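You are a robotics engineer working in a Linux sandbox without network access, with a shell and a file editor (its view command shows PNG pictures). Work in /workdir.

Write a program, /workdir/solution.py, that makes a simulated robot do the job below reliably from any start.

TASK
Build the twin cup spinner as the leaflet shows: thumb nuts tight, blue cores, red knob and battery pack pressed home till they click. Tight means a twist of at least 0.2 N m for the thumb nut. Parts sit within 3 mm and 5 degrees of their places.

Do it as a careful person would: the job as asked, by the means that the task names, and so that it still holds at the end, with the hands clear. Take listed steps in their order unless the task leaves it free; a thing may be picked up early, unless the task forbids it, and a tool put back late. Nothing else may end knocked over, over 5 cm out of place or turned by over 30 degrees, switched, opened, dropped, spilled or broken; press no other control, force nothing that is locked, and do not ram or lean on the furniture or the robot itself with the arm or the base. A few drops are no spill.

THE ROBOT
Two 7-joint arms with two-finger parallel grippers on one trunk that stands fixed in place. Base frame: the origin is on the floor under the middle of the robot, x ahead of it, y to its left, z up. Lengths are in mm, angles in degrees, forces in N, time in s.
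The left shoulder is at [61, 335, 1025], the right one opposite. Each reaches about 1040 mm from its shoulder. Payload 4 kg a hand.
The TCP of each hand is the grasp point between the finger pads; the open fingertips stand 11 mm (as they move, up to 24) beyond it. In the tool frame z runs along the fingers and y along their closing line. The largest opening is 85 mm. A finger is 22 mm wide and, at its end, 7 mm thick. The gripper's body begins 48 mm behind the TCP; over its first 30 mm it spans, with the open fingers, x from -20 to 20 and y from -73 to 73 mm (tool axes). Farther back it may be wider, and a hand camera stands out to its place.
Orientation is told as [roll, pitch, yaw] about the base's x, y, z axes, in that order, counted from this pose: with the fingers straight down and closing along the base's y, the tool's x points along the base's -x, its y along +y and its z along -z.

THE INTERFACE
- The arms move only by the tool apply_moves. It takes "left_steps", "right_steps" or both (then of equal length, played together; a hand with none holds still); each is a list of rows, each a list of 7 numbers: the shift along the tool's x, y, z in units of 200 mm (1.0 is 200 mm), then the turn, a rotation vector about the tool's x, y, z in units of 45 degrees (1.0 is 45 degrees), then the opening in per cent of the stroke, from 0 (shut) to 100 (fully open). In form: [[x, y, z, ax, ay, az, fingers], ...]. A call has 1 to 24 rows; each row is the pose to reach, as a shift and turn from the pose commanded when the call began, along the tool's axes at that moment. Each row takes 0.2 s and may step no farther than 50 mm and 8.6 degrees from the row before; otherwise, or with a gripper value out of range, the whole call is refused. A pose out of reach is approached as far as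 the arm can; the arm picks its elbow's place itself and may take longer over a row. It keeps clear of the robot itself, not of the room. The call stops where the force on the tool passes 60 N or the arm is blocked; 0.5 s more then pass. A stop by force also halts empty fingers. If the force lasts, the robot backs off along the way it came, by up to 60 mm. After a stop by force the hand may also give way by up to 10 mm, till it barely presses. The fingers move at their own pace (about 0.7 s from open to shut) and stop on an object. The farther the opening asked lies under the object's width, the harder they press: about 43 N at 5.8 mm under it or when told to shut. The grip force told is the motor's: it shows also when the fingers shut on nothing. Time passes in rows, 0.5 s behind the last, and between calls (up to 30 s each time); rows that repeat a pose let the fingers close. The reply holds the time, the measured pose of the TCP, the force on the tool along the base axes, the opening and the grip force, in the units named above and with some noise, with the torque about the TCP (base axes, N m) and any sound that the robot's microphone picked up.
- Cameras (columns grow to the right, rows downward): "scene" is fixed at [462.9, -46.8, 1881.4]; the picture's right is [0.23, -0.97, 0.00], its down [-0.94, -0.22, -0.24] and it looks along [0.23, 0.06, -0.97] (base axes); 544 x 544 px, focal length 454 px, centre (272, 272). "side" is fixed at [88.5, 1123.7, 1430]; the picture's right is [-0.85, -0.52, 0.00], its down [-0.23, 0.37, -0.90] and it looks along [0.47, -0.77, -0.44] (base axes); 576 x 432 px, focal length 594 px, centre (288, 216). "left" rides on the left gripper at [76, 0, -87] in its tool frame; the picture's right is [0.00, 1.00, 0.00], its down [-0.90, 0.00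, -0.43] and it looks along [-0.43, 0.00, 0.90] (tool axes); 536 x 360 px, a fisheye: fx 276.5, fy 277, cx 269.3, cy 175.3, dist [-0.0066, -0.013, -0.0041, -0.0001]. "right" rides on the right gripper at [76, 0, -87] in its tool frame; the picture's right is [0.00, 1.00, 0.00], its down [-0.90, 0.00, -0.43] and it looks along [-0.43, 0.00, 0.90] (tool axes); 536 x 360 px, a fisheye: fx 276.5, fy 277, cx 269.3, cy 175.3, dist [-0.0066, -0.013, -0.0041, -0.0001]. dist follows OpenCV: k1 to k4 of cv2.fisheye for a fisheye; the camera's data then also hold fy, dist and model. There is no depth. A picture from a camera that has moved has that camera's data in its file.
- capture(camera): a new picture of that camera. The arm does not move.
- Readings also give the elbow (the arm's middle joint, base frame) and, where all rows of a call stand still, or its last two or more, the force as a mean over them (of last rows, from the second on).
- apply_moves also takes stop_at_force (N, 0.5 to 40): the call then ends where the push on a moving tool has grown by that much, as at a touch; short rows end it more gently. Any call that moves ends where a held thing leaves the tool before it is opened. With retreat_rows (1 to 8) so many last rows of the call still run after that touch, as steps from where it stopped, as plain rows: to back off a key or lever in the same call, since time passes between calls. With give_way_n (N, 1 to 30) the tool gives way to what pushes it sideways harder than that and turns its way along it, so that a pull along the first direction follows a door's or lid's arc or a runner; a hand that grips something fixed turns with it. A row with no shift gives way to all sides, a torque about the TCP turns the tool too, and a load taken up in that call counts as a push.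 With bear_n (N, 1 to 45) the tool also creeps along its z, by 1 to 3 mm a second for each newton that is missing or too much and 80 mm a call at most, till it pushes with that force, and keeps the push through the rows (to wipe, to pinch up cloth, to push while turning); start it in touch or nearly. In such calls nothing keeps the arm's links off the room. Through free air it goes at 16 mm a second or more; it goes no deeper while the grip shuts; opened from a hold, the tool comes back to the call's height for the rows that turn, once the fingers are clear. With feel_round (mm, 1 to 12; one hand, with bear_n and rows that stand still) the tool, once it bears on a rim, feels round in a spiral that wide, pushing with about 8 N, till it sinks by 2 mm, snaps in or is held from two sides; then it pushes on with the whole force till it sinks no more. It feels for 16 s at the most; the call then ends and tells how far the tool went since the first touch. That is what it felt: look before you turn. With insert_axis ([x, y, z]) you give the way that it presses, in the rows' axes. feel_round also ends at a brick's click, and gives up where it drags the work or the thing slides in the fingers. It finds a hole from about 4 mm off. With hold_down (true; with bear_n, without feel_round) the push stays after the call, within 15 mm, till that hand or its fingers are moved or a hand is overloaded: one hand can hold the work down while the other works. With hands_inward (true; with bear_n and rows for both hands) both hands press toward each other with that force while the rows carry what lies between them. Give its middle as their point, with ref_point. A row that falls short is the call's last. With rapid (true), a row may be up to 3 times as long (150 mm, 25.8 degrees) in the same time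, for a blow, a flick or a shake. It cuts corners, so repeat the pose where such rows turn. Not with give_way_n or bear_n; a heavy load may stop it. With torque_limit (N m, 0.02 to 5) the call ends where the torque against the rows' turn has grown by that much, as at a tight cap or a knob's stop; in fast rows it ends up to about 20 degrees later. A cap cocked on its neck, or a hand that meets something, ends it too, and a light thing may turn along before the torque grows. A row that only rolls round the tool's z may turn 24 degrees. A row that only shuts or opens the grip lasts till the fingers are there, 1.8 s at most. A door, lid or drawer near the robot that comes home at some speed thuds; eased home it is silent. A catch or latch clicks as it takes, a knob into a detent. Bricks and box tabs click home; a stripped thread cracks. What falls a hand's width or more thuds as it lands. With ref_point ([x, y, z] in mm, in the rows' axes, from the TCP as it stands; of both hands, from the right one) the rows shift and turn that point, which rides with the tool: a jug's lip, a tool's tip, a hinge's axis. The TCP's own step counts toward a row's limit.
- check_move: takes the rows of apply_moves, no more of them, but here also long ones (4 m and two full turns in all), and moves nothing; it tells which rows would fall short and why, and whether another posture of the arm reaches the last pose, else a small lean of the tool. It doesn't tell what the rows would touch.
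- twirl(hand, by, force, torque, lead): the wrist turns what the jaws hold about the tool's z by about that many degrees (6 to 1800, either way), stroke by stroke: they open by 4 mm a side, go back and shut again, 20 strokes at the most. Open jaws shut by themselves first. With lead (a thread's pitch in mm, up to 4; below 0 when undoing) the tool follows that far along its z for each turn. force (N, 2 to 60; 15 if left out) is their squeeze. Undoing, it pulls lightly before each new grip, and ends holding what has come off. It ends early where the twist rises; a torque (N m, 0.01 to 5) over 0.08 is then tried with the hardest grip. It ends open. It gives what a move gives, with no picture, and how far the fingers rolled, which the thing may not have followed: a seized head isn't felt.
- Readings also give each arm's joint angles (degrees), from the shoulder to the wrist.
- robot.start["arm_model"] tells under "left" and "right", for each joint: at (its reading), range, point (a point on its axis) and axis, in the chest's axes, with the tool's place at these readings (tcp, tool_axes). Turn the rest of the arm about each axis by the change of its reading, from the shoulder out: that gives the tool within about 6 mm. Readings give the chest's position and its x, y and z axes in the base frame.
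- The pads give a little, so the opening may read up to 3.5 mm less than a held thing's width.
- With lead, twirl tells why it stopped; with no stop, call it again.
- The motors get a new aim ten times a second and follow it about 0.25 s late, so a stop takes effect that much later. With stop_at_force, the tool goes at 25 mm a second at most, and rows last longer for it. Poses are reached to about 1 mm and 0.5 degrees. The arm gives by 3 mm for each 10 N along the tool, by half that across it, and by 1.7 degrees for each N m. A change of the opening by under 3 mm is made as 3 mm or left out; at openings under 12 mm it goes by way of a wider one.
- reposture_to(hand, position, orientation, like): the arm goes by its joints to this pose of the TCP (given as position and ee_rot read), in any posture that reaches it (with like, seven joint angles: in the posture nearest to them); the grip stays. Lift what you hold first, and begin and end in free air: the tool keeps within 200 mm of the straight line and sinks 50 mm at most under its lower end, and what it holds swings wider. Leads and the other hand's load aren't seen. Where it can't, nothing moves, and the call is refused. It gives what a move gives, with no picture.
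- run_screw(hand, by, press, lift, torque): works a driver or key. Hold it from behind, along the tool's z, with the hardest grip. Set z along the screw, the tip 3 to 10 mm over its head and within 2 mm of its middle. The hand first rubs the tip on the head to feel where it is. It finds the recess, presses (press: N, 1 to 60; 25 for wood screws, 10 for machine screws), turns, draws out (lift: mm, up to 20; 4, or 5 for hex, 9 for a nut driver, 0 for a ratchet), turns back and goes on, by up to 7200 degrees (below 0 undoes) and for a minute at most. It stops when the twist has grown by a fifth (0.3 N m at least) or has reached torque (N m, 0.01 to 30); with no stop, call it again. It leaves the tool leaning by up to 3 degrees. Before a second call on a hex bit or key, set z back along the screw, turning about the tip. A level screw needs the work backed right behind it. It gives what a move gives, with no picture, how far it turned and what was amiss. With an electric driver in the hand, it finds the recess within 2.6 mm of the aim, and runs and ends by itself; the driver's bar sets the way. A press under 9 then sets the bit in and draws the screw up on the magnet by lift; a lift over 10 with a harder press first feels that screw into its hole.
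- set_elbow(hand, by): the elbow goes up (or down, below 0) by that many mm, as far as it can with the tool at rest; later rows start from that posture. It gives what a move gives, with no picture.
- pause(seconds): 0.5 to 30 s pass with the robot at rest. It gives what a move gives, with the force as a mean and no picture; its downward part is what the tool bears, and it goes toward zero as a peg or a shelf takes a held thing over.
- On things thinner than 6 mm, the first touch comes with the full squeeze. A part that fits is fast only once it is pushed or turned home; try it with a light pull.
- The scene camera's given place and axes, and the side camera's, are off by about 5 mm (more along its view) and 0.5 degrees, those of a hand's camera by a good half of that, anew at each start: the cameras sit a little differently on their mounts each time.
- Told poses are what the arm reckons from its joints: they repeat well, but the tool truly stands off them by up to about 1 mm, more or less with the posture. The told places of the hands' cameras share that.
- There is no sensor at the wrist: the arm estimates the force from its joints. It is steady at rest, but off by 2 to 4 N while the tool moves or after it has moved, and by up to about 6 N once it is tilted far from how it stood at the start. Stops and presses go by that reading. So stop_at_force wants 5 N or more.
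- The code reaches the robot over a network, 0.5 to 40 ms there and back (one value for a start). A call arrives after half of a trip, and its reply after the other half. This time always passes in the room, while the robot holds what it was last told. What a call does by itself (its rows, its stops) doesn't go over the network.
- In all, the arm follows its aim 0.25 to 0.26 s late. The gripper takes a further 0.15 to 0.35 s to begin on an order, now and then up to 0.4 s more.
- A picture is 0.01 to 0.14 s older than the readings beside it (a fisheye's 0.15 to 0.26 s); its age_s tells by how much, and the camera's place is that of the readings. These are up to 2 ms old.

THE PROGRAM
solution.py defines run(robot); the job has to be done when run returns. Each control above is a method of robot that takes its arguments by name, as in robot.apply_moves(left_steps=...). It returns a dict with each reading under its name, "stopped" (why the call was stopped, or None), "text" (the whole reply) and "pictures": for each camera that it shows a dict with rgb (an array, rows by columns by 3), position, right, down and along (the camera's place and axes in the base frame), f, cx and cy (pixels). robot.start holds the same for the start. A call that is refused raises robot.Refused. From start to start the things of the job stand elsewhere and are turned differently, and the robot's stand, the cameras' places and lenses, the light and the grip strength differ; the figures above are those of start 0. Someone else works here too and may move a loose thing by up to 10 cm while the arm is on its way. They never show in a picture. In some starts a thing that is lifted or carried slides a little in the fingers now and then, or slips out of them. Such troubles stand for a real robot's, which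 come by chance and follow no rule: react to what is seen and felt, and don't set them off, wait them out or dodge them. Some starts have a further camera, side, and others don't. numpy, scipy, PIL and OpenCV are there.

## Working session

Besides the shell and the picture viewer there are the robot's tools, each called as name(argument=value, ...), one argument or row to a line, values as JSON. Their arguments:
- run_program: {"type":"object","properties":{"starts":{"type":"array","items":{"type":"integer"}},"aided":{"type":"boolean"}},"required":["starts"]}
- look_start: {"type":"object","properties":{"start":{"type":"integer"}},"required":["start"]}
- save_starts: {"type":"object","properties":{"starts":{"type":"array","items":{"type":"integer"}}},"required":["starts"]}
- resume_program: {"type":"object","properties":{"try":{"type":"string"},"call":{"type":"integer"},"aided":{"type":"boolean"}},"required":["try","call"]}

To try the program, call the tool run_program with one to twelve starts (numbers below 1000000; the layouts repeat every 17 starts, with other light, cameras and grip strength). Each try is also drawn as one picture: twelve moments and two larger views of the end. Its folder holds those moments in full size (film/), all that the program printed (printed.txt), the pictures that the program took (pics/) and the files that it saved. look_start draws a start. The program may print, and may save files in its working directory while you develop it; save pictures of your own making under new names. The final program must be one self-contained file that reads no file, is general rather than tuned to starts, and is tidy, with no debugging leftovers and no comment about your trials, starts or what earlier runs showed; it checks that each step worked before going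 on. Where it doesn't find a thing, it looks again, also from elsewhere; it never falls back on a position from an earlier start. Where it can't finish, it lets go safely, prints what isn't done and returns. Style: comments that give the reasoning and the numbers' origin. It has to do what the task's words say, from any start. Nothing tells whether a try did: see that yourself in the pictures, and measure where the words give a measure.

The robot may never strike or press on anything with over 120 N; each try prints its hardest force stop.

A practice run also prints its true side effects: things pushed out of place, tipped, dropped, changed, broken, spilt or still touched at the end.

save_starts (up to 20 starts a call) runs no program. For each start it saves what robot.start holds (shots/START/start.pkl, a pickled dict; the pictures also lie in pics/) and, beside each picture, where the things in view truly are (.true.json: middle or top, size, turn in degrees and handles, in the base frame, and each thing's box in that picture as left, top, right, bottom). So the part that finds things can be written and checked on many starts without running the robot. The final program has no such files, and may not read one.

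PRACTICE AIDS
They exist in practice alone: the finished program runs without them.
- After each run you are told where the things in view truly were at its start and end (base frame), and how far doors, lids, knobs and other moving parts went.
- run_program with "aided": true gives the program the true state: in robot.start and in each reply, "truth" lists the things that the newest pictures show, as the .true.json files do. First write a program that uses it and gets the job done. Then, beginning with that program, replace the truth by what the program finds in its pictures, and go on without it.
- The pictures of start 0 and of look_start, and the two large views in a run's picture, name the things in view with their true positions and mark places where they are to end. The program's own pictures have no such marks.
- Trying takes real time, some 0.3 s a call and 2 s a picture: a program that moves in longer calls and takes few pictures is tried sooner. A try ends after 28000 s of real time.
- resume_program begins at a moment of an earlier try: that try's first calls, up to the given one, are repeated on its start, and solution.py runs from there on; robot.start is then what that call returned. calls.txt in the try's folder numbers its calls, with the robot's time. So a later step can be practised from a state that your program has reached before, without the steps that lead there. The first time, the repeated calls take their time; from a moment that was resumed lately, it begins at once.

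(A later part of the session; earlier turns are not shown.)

```bash
cd /workdir && cat src/g_bench.py src/h_base.py
```

```text
# ---------------------------------------------------------------- the bench: what lies where, and getting about

# The hand camera is set at 25 degrees to the fingers, so with this lean it looks straight down.
LOOKING_DOWN = tool_axes(0, -25 * Y)
SURVEY = {"left": (450, 270, 90), "right": (-400, -225, -50)}


class Bench:
    """The arms and all that is known to lie on the table."""

    def __init__(self, robot):
        self.robot = robot
        self.arms = self.left, self.right = Arm(robot, "left"), Arm(robot, "right")
        self.scenery, self.loose = [], []
        self.work = [Body(kind, SHAPES[kind], np.eye(4)) for kind in ("plate", "base")]  # and the parts fitted so far
        self.doubted = []  # loose parts that have already given a false alarm
        self.clutter = np.zeros((0, 3))
        self.calibrated = False

    @property
    def known(self):
        return self.scenery + self.work + self.loose

    def others(self, *parts):
        return [body for body in self.known if body not in parts]

    @property
    def base(self):
        return self.work[0].frame

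    def set_base(self, frame):
        """Sets the work flat on the table at the frame's place and bearing."""
        change = pose([*frame[:2, 3], TABLE_TOP + PLATE_THICKNESS], yaw=bearing(frame[:3, 0])) @ inverse(self.base)
        for body in self.work:
            body.frame = change @ body.frame

    def ceiling(self):
        """The height above which the way is free: 14 mm over the guard, the tallest part, or whatever is taller."""
        held = [arm.load for arm in self.arms]
        return 14 + max([TABLE_TOP + 113] + [highest(body) for body in self.work + self.loose if body not in held])

    def raised(self, arm, frame):
        """The tool pose, lifted as far as it takes to bring the hand and its load above the ceiling."""
        low = lowest(Body("hand", hand_shape(round(min(arm.width, arm.opening)), True), frame))
        if arm.load:
            low = min(low, lowest(arm.load.at(frame @ arm.load_pose)))
        return shifted(frame, Z * max(self.ceiling() - low, 0))

    def rise(self, arm):
        if self.raised(arm, arm.frame)[2, 3] > arm.place[2] + 2:
            arm.move(self.raised(arm, arm.frame), pace=25)

    def travel(self, arm, goal, beside=False):
        """Goes to the ceiling over the goal. The other arm makes way first, unless this one is to work beside it."""
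        other = self.left if arm is self.right else self.right
        if not (beside or other.load):
            self.park(other)
        self.rise(arm)
        poses = [arm.within_reach(self.raised(arm, frame)) for frame in arm.way(self.raised(arm, goal))]
        drive({arm: bridged([arm.frame] + poses + poses[-1:])[1:]})

    def park(self, arm):
        if length(arm.place - arm.perch[:3, 3]) > 30:
            self.travel(arm, arm.perch, beside=True)

    def take_posture(self):
        """Elbows up, which keeps them off the walls, and wrists in the middle of their roll."""
        for arm in self.arms:
            arm.read(self.robot.reposture_to(hand=arm.name, position=arm.perch[:3, 3].tolist(),
                                             orientation=[0, 0, 179.9], like=[0, 20, 0, 90, 0, 70, 0]))

    def picture_table(self, offset):
        """Views of the whole table from both hands, a list for each, with the colour casts taken out."""
        cameras = []
        for arm in self.arms:
            arm.opening, sideways, views = WIDEST, SURVEY[arm.name], []
            for x, y in [(710, y) for y in sideways] + [(560, y) for y in sideways[::-1]]:
                self.travel(arm, pose(np.add([x, y, 920], offset), LOOKING_DOWN))
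                views.append(arm.look())
            arm.cast = np.median(np.vstack([view.table_hues() for view in views]), axis=0) - TABLE_TINT
            for view in views:
                view.cast = arm.cast
            cameras.append(views)
        return cameras

    def survey(self, offset):
        """Finds the table, the trays and the base, and forgets the loose parts that have moved. Returns the views."""
        cameras = self.picture_table(offset)
        views = sum(cameras, [])
        for camera in () if self.calibrated else cameras:
            seat_on_pads(camera)
        table = find_table(views)
        trays = find_boards("tray", 2, views, table)
        find_work(self.work, views, table)
        mounts = calibrate(cameras, [self.work] + [[tray] for tray in trays], [table] + trays + self.work)
        if not self.calibrated:
            self.left.mount, self.right.mount = mounts
            self.calibrated = True
        # A wall may stand at the table's end, which is some 345 mm from a tray's middle.
        for arm in self.arms:
            arm.wall = max(arm.side * tray.place[1] for tray in trays) + 335
        walls = [Body("wall", blocks(([0, 0, 0], [1200, 500 * arm.side, 2000])), pose(Y * arm.side * arm.wall))
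                 for arm in self.arms]
        cradles = [self.moved_along(body, trays) for body in self.scenery if body.kind == "cradle"]
        self.scenery = [table] + trays + walls + cradles
        self.loose = [part for part in self.loose if self.still_there(part, views)]
        return views

    def find_loose(self, wanted, views, anyhow):
        """Looks for the wanted kinds of part, with anyhow however they lie. Tells whether all are now known."""
        for kind in LOOKS:
            for _ in range(wanted.count(kind) - sum(part.kind == kind for part in self.loose)):
                part = find(kind, views, self.known)
                if anyhow and (part is None or support(part, facing(views, part, self.known), self.known) < 0.7):
                    part = find(kind, views, self.known, anyhow=True) or part
                if part:
                    part.views = facing(views, part, self.known)
                    self.loose.append(part)
                    self.note_cradle(part)
        self.clutter = find_clutter(views, self.known)
        return len(self.loose) >= len(wanted)

    def moved_along(self, cradle, trays):
        """The cradle, moved as its tray has been since the last survey."""
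        old = min((body for body in self.scenery if body.kind == "tray"), key=lambda tray: length(tray.place - cradle.place))
        new = min(trays, key=lambda tray: length(tray.place - old.place))
        return cradle.at(nearest_twin("tray", new.frame, old.frame) @ inverse(old.frame) @ cradle.frame)

    def still_there(self, part, views):
        part.views = facing(views, part, self.known)
        lean = 0 if is_level(part) else 2
        refine([part], part.views, self.others(part), [2, 2, 0.3, lean, lean, 2])
        return support(part, part.views, self.known) > 0.62

    def note_cradle(self, part):
        above = lowest(part) - ground(part.centre[None], self.known)[0]
        if part.kind in CRADLES and abs(above - LOOKS[part.kind].cradle) < 3:
            self.scenery = [body for body in self.scenery if body.kind != "cradle" or body.gap(part.skin) > 1]
            self.scenery.append(Body("cradle", CRADLES[part.kind], part.frame))

    def review(self, part, views):
        """Fits a loose part to fresh close views, unless its neighbours hide it. Older ones help to tell how it lies."""
        others = self.others(part)
        if len(edge_hits(part, views[-1:], others)) < 25:
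            return
        seen = settle(part, views + part.views[:2], others) if len(views) == 1 else part.at(part.frame)
        lean = 0 if is_level(seen) else 2
        refine([seen], views, others, [4, 4, 0.3, lean, lean, 3], [[4, 4, 0, 0, 0, 1]])
        # The arm errs differently in each posture, and the last one is nearest to that of the grip.
        refine([seen], views[-1:], others, [0.7, 0.7, 0, 0, 0, 0], reaches=(2, 1.5))
        if shows(views[-1], seen, others):
            part.frame = right_way_up(seen, views[-1]) if part.kind == "battery" else seen.frame
        else:
            self.doubt(part)

    def doubt(self, part):
        """Calls for a new look at the table. If that has already shown the part in its old place, it is trusted."""
        if part not in self.doubted:
            self.doubted.append(part)
            raise Trouble(f"the {part.kind} is not where it was seen")

    def check_neighbours(self, part, view):
        """A part that has left its place nearby may now stand in the hand's way."""
        for other in self.loose:
            if other is not part and other.gap(part.skin, 150) < 150:
                hits = edge_hits(other, [view], self.known)
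                if len(hits) > 30 and hits.mean() < 0.3 and colour_share(view, other, self.known) < 0.3:
                    self.doubt(other)

    def sight_work(self, view, plays=()):
        """Fits the work to a view; plays are the freedoms that some of its parts have on their own.

        The work's height and tilt are left a little free to take up the arm's own error in this posture.
        """
        self.set_base(self.base)
        whole = Freedom([5, 5, 0.8, 0.12, 0.12, 2], self.work, [self.base] * len(self.work))
        pairs = [(view, body) for body in self.work]
        search(pairs, whole, [5, 5, 0, 0, 0, 1.5], self.known)
        fit(pairs, [whole], self.known, (3, 2))
        for play in plays:
            search([(view, part) for part, _ in play.members], play, [2 * play.sigma[0], 0, 0, 0, 0, 0], self.known)
        fit(pairs, [whole, *plays], self.known, (2, 1.5))
        if joint_support(self.work, [view], self.known) < 0.42:
            raise Trouble("the base is not where it was seen")

    def sight_load(self, arm, view):
        """Fits the held part to a view. It can slide and swing between the pads, and hardly move across them.

        Mostly it is where it was taken, and a slip has to show clearly before it is believed; above all one
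        along the line of sight, which changes nothing in the picture but the part's size.
        """
        pads, others, options = arm.frame @ pose(Z * (tip_reach(arm.width) - 10)), self.others(arm.load), []
        sideways, _, ahead = arm.frame[:3, :3].T @ (pads[:3, 3] - view.place)
        line_of_sight = pads @ pose(axes=turn(Y * np.degrees(np.arctan2(sideways, ahead))))
        for frame, slide, sink, swing, par in ((line_of_sight, 1, 0.3, 0.6, 0.45), (pads, 0.5, 6, 3, 0.55),
                                               (pads, 4, 4, 5, 0.63), (pads, 12, 12, 15, 0.66)):
            part = arm.load.at(arm.frame @ arm.taken_pose)
            slip = Freedom([slide, 0.4, sink, 0.4, swing, 0.5], [part], [frame])
            search([(view, part)], slip, [slide, 0, sink, 0, swing, 0], others)
            fit([(view, part)], [slip], others)
            options.append((evidence(part, [view], others, par), frame is pads, part))
        _, slipped, part = max(options, key=lambda option: option[0])
        if shows(view, part, others):
            arm.note_load(part.frame, slipped)
        elif colour_share(view, arm.load, others) < 0.6:
            raise Trouble(f"the {part.kind} is not seen in the hand")

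    def close_in(self, arm, goal):
        """The last stretch to a grip, slowly and ready to stop."""
        touched = arm.feel(arm.way(goal, pace=6), 10)
        if length(arm.place - goal[:3, 3]) > 3.5:
            raise Trouble("the fingers met something on their way in")
        if touched:
            arm.move(backed(arm.frame, 1.5))

    def take(self, part, plan, locate):
        """Takes hold of the part, which locate fits to fresh views on the way.

        Returns False if the part lies so much otherwise than thought that it needs a new plan.
        """
        arm, thought = plan.arm, part.at(part.frame)
        arm.opening = WIDEST
        self.travel(arm, backed(part.frame @ plan.grip, STANDOFF))
        views = [arm.look()]
        locate(part, views)
        self.check_neighbours(part, views[0])
        part.frame = nearest_twin(part.kind, part.frame, thought.frame)
        if length(part.centre - thought.centre) > 5 or length(turn_vector(inverse(part.frame) @ thought.frame)) > 8:
            part.views = views + part.views[:1]
            return False
        arm.opening = plan.take_opening
        arm.move(backed(part.frame @ plan.grip, STANDOFF), pace=BRISK, rest=1)
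        locate(part, views + [arm.look()])
        self.close_in(arm, part.frame @ plan.grip)
        arm.grip(0)
        if not plan.width - 4 < arm.width < plan.width + 2:
            raise Trouble(f"the fingers closed on {arm.width:.0f} mm, which is not the {part.kind}")
        # The pads centre the part between them; along them it sits as the hand came to stand.
        short = carry(inverse(arm.frame), (part.frame @ plan.grip)[:3, 3]) * [1, 0, 1]
        arm.load, arm.taken_at, arm.taken_width = part, arm.frame, arm.width
        arm.note_load(arm.frame @ pose(short) @ inverse(plan.grip))
        return True

    def lift(self, arm):
        """Eases the load off what it lies on, so that neither is dragged along by a quick start."""
        arm.move(shifted(arm.frame, 15 * Z), pace=5)

    def let_go(self, arm, opening):
        """Opens the fingers a little and draws them out along their length."""
        arm.load = None
        arm.grip(opening)
        arm.move(backed(arm.frame, STANDOFF), pace=10)

    def set_down(self, arm, goal, opening):
        """Stands the held part down at goal, by touch."""
        part = arm.load
        self.travel(arm, goal @ inverse(arm.load_pose))
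        self.sight_load(arm, arm.look())
        tool = nearest_twin(part.kind, goal, part.frame) @ inverse(arm.load_pose)
        arm.move(shifted(tool, 25 * Z), pace=BRISK)
        arm.feel(arm.way(shifted(tool, 4 * Z), pace=6) + [shifted(tool, z * Z) for z in spread(-3, 3, 1)[::-1]], 6)
        self.let_go(arm, opening)
        part.views = []
        if ROUND.get(part.kind) != 0:  # Those that roll may have gone into a cradle.
            part.frame = lowered(levelled(part), self.known).frame


def is_level(body):
    return np.abs(body.frame[2, :3]).max() > 0.9999


def nearest_twin(kind, frame, like):
    """Among the poses that a part can't tell from frame, the one turned least from like."""
    if kind in ROUND:
        old, new = like[:3, ROUND[kind]], frame[:3, ROUND[kind]]
        return pose(frame[:3, 3], turn(unit(np.cross(old, new)) * angle_between(old, new)) @ like[:3, :3])
    return min(twins(kind, frame), key=lambda twin: length(turn_vector(inverse(twin) @ like)))


# ---------------------------------------------------------------- drawing the base within reach

def surroundings(bench):
    return np.vstack([body.skin for body in bench.scenery + bench.loose if body.kind not in ("table", "wall")])


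def home_of_base(bench):
    """Where both arms can stand upright over the work: at the table's edge, its motor end toward the right tray."""
    x, points = bench.scenery[0].place[0] + 102, surroundings(bench)
    spots = [pose([x, y, TABLE_TOP + PLATE_THICKNESS], yaw=-90) for y in spread(-160, 200, 3)]
    return max(spots, key=lambda spot: bench.work[0].at(spot).gap(points, 20) - 0.05 * abs(spot[1, 3] - 15))


def base_path(bench, goal):
    """Poses from the base's place to goal. It slides, on a curve if need be, and is lifted only over what is in the way."""
    start, points = bench.base, surroundings(bench)
    shift, yaw = goal[:3, 3] - start[:3, 3], wrapped(bearing(goal[:3, 0]) - bearing(start[:3, 0]))
    shares = spread(0, 1, 1 / (3 + max(length(shift) / 8, abs(yaw) / 3)))
    shares = (shares + (1 - np.cos(np.pi * shares)) / 2) / 2
    least, options = min(3, *(bench.work[0].at(end).gap(points) - 0.5 for end in (start, goal))), []
    for lift, bow in itertools.product((0, 13, 28, 45), (0, 15, -15, 30, -30, 50, -50)):
        path = [pose(start[:3, 3] + shift * t + Y * bow * np.sin(np.pi * t) + Z * lift,
                     yaw=bearing(start[:3, 0]) + yaw * t) for t in shares]
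        heights = spread(-lift, 0, 3)[:-1]
        path = [shifted(path[0], z * Z) for z in heights] + path + [shifted(path[-1], z * Z) for z in heights[::-1]]
        options.append((min(bench.work[0].at(frame).gap(points, 4) for frame in path), path))
        if options[-1][0] >= least:
            break
    return max(options, key=lambda option: option[0])[1]


def plan_base_grips(bench, path):
    """A grip for each hand, on two studs across the base or on their nuts, that lasts along the path."""
    samples = np.array(path[::4] + path[-1:])
    room, options = Room(bench.known), {}
    for arm, x, y in itertools.product(bench.arms, BLOCK_X, (-STUD_Y, STUD_Y)):
        nuts = [body for body in bench.work if body.kind == "nut" and length(carry(bench.base, [x, y, BAR_TOP]) - body.place) < 9]
        frames, widths, costs = grips("nut" if nuts else "stud")
        frames = pose([x, y, BAR_TOP if nuts else 0]) @ frames
        keep = frames[:, 2, 2] < -0.7
        frames, costs = frames[keep], costs[keep] + arm.effort(samples[:, None] @ frames[keep]).max(0)
        for end in (path[0], path[-1]):
            costs += 0.2 * arm.effort(pose(70 * Z) @ end @ frames, 7)
        clear = Room([body for body in room.bodies if body not in nuts and body.kind != "base"])
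        options[arm, x, y] = list(itertools.islice(
            ((costs[n], frames[n], widths[0]) for n in np.argsort(costs)[:150:3]
             if np.isfinite(costs[n]) and clear.around(bench.base @ frames[n], widths[0] + 20) > 1.5), 14))
    pairs = [(left[0] + right[0], left, right)
             for x, y in itertools.product(BLOCK_X, (-STUD_Y, STUD_Y))
             for left in options[bench.left, x, y] for right in options[bench.right, sum(BLOCK_X) - x, -y]]
    for _, (_, left, left_width), (_, right, right_width) in sorted(pairs, key=lambda pair: pair[0]):
        apart = backed(samples @ left, HAND)[:, 1, 3] - backed(samples @ right, HAND)[:, 1, 3]
        hands = [Body("hand", hand_shape(45, True), frame) for frame in (left, right)]
        if apart.min() > 130 and hands[0].gap(hands[1].skin, 40) > 35:
            return {bench.left: (left, left_width), bench.right: (right, right_width)}
    return None


def base_astray(bench):
    """How far the base is off its home; up to 1 it is as good as there."""
    off = inverse(home_of_base(bench)) @ bench.base
    return max(abs(off[0, 3]) / 12, abs(off[1, 3]) / 7, abs(bearing(off[:3, 0])) / 4)


def bring_base(bench):
    """Slides the base to its home with both hands, in more than one go if the wrists can't follow all the way."""
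    for _ in range(5):
        if base_astray(bench) < 1:
            return
        home = home_of_base(bench)
        whole = base_path(bench, home)
        for share in (1, 0.7, 0.45, 0.25):
            stop = whole[int(share * (len(whole) - 1))]
            path = whole if share == 1 else base_path(bench, shifted(stop, Z * (home[2, 3] - stop[2, 3])))
            holds = plan_base_grips(bench, path)
            if holds:
                break
        else:
            raise Trouble("the hands can't get hold of the base")
        for arm, (grip, width) in holds.items():
            arm.opening = WIDEST
            bench.travel(arm, backed(bench.base @ grip, STANDOFF), beside=arm is bench.right)
            bench.sight_work(arm.look())
            arm.opening = width + 20
            arm.move(backed(bench.base @ grip, STANDOFF), pace=BRISK)
            bench.close_in(arm, bench.base @ grip)
        for arm in holds:
            arm.opening = 0
        drive({arm: [arm.frame] for arm in holds})
        if any(abs(arm.width + 1 - width) > 3.5 for arm, (_, width) in holds.items()):
            raise Trouble("a hand missed the base")
        drive({arm: [frame @ inverse(path[0]) @ arm.frame for frame in path] for arm in holds})
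        bench.set_base(path[-1] @ inverse(path[0]) @ bench.base)
        for arm, (_, width) in holds.items():
            arm.opening = width + 20
        drive({arm: [arm.frame] for arm in holds})
        drive({arm: arm.way(backed(arm.frame, STANDOFF), pace=10) for arm in holds})
        for arm in holds:
            bench.rise(arm)
            arm.opening = WIDEST
        bench.travel(bench.left, pose(home[:3, 3] + [-30, 0, 165], LOOKING_DOWN))
        bench.sight_work(bench.left.look())
    raise Trouble("the base won't come to its place")
```

```bash
cd /workdir && cat src/i_seats.py src/j_fetching.py
```

```text
# ---------------------------------------------------------------- where the parts go

HOVER = 16.0  # A part is first lined up this far before it engages.
MOST_TRIES = 3


class Seat:
    """A part's place, on the base or on a host part, and the way in to it.

    The part engages entry mm before its place, and slides freely till it is short mm from it.
    """

    def __init__(self, kind, place, entry, way=-Z, host=None, short=0.0):
        self.kind, self.place, self.entry, self.way, self.host, self.short = kind, place, entry, way, host, short
        self.clicks = kind in ("core", "battery", "knob")
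        self.slack = {"pan": 3 * (X + Y), "arbor": 3 * X}.get(kind, 0)  # how far it may lie off the seat's line
        self.part, self.done, self.clicked, self.riders, self.tries = None, False, False, [], 0
        if host:
            host.riders.append(self)

    @property
    def is_open(self):
        """Whether it is still to be worked on. A part that sits in it and can't be set right is left at last."""
        return not self.done and not (self.part and self.tries >= MOST_TRIES)

    def attach(self, bench, part):
        """Counts the part to the work, although it may not be home or fast yet."""
        bench.loose = [other for other in bench.loose if other is not part]
        bench.work.append(part)
        self.part, self.done = part, False

    def detach(self, bench):
        bench.work.remove(self.part)
        self.part, self.done = None, False

    def arms(self, bench):
        """The arms that may fit the part. The right hand is needed at the far end of a core's arbor."""
        return [bench.left] if self.kind == "core" else bench.arms

    def frame(self, bench):
        if self.host:
            return nearest_twin(self.host.kind, self.host.part.frame, bench.base) @ pose(self.place)
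        return bench.base @ pose(self.place)

    def direction(self, bench):
        return self.frame(bench)[:3, :3] @ self.way

    def plays(self, bench):
        """How the host can move with what rides on it: an arbor has 2 mm of end play, the motor under 1 mm."""
        if not self.host:
            return []
        parts = [seat.part for seat in [self.host, *self.host.riders] if seat.part]
        sigma = [2, 0.4, 0.2, 0, 0.2, 0.4] if self.host.kind == "arbor" else [0.5, 0.5, 0.3, 0, 0, 1]
        return [Freedom(sigma, parts, [pose(parts[0].place, bench.base[:3, :3])] * len(parts))]

    def in_line(self, bench, part, back=0.0):
        """The part's pose when it is in line with this seat and back mm short of it."""
        return shifted(nearest_twin(self.kind, self.frame(bench), part.frame), -back * self.direction(bench))

    def tool(self, bench, arm, back=0.0):
        return self.in_line(bench, arm.load, back) @ inverse(arm.load_pose)

    def left_to_go(self, bench, part):
        return (self.frame(bench)[:3, 3] - part.place) @ self.direction(bench)

    def is_near(self, bench, part, most_left, most_aside, most_turn):
        left = self.left_to_go(bench, part)
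        off = inverse(self.in_line(bench, part, left)) @ part.frame
        return -6 < left < most_left and length(off[:3, 3]) < most_aside and length(turn_vector(off)) < most_turn

    def engages(self, bench, part):
        """Whether the part is already on its way in, where it can only go on or back."""
        return self.is_near(bench, part, self.entry - 2, 6, 10)

    def is_home(self, bench, but_for=0.0):
        """The task allows 3 mm and 5 degrees; the rest of that is left for the camera's error."""
        return self.is_near(bench, self.part, 2 + but_for, 2.7, 4)


def leaflet():
    """The seats in the leaflet's order; of two alike the far one comes first, while the way to it is free."""
    sides = (1, -1)
    arbors = [Seat("arbor", (ARBOR_X, side * ARBOR_Y, ARBOR_Z), 20) for side in sides]
    motor = Seat("motor", (MOTOR_X, 0, 0), 17)
    return [
        *(Seat("pan", (PAN_X, side * ARBOR_Y, 0), 2.8) for side in sides),
        *(Seat("block", (x, 0, 0), STUD_TOP) for x in BLOCK_X),
        *arbors,
        *(Seat("bar", (x, 0, BLOCK_TOP), STUD_TOP - BLOCK_TOP) for x in BLOCK_X),
        *(Seat("nut", (x, side * STUD_Y, BAR_TOP), STUD_TOP - BAR_TOP, short=6.2) for x in BLOCK_X for side in sides),
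        *(Seat("gear", (85.6, 0, 0), 25.5, -X, arbor) for arbor in arbors),
        *(Seat("core", (-72, 0, 0), 41, X, arbor, short=1) for arbor in arbors),
        Seat("battery", (*BATTERY_XY, 0), SOCKET_TOP, short=5),
        motor,
        Seat("knob", (0, 0, MOTOR_TOP + 2.2), 9.2, host=motor, short=1.2),
        Seat("guard", (GUARD_X, 0, 0), 16),
    ]


# ---------------------------------------------------------------- getting a part into a grip that serves

def plan_fitting(bench, seat, part, others):
    way = seat.direction(bench)
    # A part that goes on sideways hides its seat unless the camera is ahead of it; the motor's pinion hides its foot.
    camera_side = bench.base[:3, 0] if seat.kind == "motor" else way * [1, 1, 0]
    return plan_carry(part, twins(seat.kind, seat.frame(bench)), seat.arms(bench), others, bench.ceiling(),
                      -way * (seat.entry + HOVER), 30, 2 * camera_side)


def free_spots(bench, part, rest, room, toward, on_plate):
    """Places where the part can stand flat with room all round, nearest to toward first; each a list of poses."""
    boards = [body for body in bench.known if body.kind in ("tray", "plate")]
    taken = [body.skin for body in bench.others(part, *boards) if body.kind not in ("table", "wall")]
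    tree = cKDTree(np.vstack(taken + [bench.clutter])[:, :2])
    front = bench.scenery[0].place[0]
    grid = np.stack(np.meshgrid(spread(front + 40, 840, 12), spread(-540, 540, 12), [0]), -1).reshape(-1, 3)
    grid[:, 2] = ground(grid, boards)
    grid = grid[on_plate | (grid[:, 2] < TABLE_TOP + 12)]
    grid = grid[np.argsort(np.linalg.norm((grid - toward)[:, :2], axis=1))]
    models, fits = [], []
    for yaw in range(0, 360, 30):
        model = part.at(pose(axes=turn(Z * yaw) @ rest))
        model.frame = shifted(model.frame, -model.centre * [1, 1, 0] - lowest(model) * Z)
        outline = np.unique(np.rint(model.skin[:, :2] / 12), axis=0) * 12
        feet = (grid[:, None] + np.pad(outline + 6 * unit(outline), [(0, 0), (0, 1)])).reshape(-1, 3)
        good = (ground(feet, boards) == feet[:, 2]) & (feet[:, 0] > front + 15)
        good[good] = tree.query(feet[good, :2], distance_upper_bound=room)[0] > room
        models.append(model)
        fits.append(good.reshape(len(grid), -1).all(1))
    fits, offered = np.array(fits).T, []
    for place, fit_at in zip(grid[fits.any(1)], fits[fits.any(1)]):
        if all(length(place - other) > 35 for other in offered):
            offered.append(place)
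            yield [shifted(model.frame, place) for model, good in zip(models, fit_at) if good]


def resting_places(bench, part, rest, room, toward, on_plate):
    """Like free_spots; but a part that would roll away goes into an empty cradle."""
    if rest is UPRIGHT and ROUND.get(part.kind) == 0:
        for cradle in bench.scenery:
            if cradle.shape is CRADLES[part.kind] and all(cradle.gap(other.skin) > 3 for other in bench.loose if other is not part):
                yield twins(part.kind, cradle.frame)
    else:
        yield from itertools.islice(free_spots(bench, part, rest, room, toward, on_plate), 25)


def plan_standing(bench, seat, part, others, enough=4):
    """A way to stand the part upright where a hand can take it anew for its seat; the best of the first few found."""
    options = []
    for goals in resting_places(bench, part, UPRIGHT, 22, seat.frame(bench)[:3, 3], True):
        first = plan_carry(part, goals, bench.arms, others, bench.ceiling(), 20 * Z)
        second = first and plan_fitting(bench, seat, part.at(first.goal), others)
        if second:
            options.append((first.cost + second.cost, first))
        if len(options) == enough:
            break
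    return min(options, key=lambda option: option[0])[1] if options else None


def plan_staging(bench, seat, part):
    """A way to lay the part in the open, so turned that it can be stood upright from there; or a step toward that."""
    others, within, beyond = bench.others(part), [], []

    def lay(start, stop):
        # A nut is so small that a slanting finger meets the table first; it falls the last few millimetres.
        goals = twins(part.kind, shifted(stop, 4.5 * Z * (part.kind == "nut")))
        return plan_carry(part.at(start), goals, bench.arms, others, bench.ceiling(), 20 * Z)

    def serves(stop):
        return plan_standing(bench, seat, part.at(stop), others, 1)

    rests = [rest for rest in LOOKS[part.kind].rests if rest[2, 2] > min(part.frame[2, 2], 0) - 0.5]
    rests = sorted(rests, key=lambda rest: angle_between(rest[2], part.frame[2, :3]))[:2]
    for room, rest in itertools.product((45, 25), rests):
        for stops in itertools.islice(resting_places(bench, part, rest, room, np.array([670, -100, 0]), False), 5):
            # The hand has to come from the side of the part's top, which is easiest if that faces the robot.
            for stop in sorted(stops, key=lambda stop: stop[0, 2])[:5]:
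                first = lay(part.frame, stop)
                if first and serves(stop):
                    return first
                (within if first else beyond).append(first or stop)
    for stop in itertools.islice(filter(serves, beyond), 4):
        for first in sorted(within, key=lambda plan: plan.cost):
            if lay(first.goal, stop):
                return first
    return None


def plan_tipping(bench, bar):
    """A bar on its edge can't be pinched by its sides. Let go at a slant of over 30 degrees, it falls flat."""
    for goals in itertools.islice(free_spots(bench, bar, turn(-43 * Y), 25, bar.place, False), 10):
        goals = [twin for goal in goals for twin in twins(bar.kind, shifted(goal, 5 * Z))]
        plan = plan_carry(bar, goals, bench.arms, bench.others(bar), bench.ceiling(), 20 * Z)
        if plan:
            return plan
    return None


def plan_clearing(bench, part, can_do):
    """A neighbour that keeps the hand from doing something with the part, and a plan to set it aside."""
    for other in sorted(bench.loose, key=lambda body: body.gap(part.skin, 90)):
        if other is not part and other.gap(part.skin, 90) < 90 and can_do(bench.others(part, other)):
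            for goals in resting_places(bench, other, UPRIGHT, 65, other.place, False):
                goals = [goal for goal in goals if other.at(goal).gap(part.skin, 90) >= 90]
                plan = goals and plan_carry(other, goals, bench.arms, bench.others(other), bench.ceiling(), 20 * Z)
                if plan:
                    return other, plan
    return None


def next_carry(bench, seat):
    """The next part to take, the plan for it, and whether that ends in the seat."""
    parts = [part for part in bench.loose if part.kind == seat.kind]
    direct = [(part, plan_fitting(bench, seat, part, bench.others(part)), True) for part in parts]
    if any(plan for _, plan, _ in direct):
        return min((option for option in direct if option[1]), key=lambda option: option[1].cost)

    def can_lift(part, others):
        return plan_carry(part, [shifted(part.frame, 5 * Z)], bench.arms, others, bench.ceiling())

    free = [part for part in parts if can_lift(part, bench.others(part))]
    for part in free:
        if part.kind == "bar" and abs(part.frame[2, 2]) < 0.5:
            plan = plan_tipping(bench, part)
        else:
            plan = plan_standing(bench, seat, part, bench.others(part)) or plan_staging(bench, seat, part)
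        if plan:
            return part, plan, False
    for part in parts:
        clearing = (plan_clearing(bench, part, lambda others: plan_fitting(bench, seat, part, others))
                    or plan_clearing(bench, part, lambda others: can_lift(part, others)))
        if clearing:
            return *clearing, False
    raise Trouble(f"no grip on the {seat.kind} serves" if parts else f"no {seat.kind} is to be seen")


def fetch(bench, seat):
    """Takes up a part for the seat in a grip that serves to fit it."""
    for _ in range(8):
        part, plan, final = next_carry(bench, seat)
        if bench.take(part, plan, bench.review):
            bench.lift(plan.arm)
            if final:
                return plan
            bench.set_down(plan.arm, plan.goal, plan.release_opening)
    raise Trouble(f"the {seat.kind} could not be taken")
```

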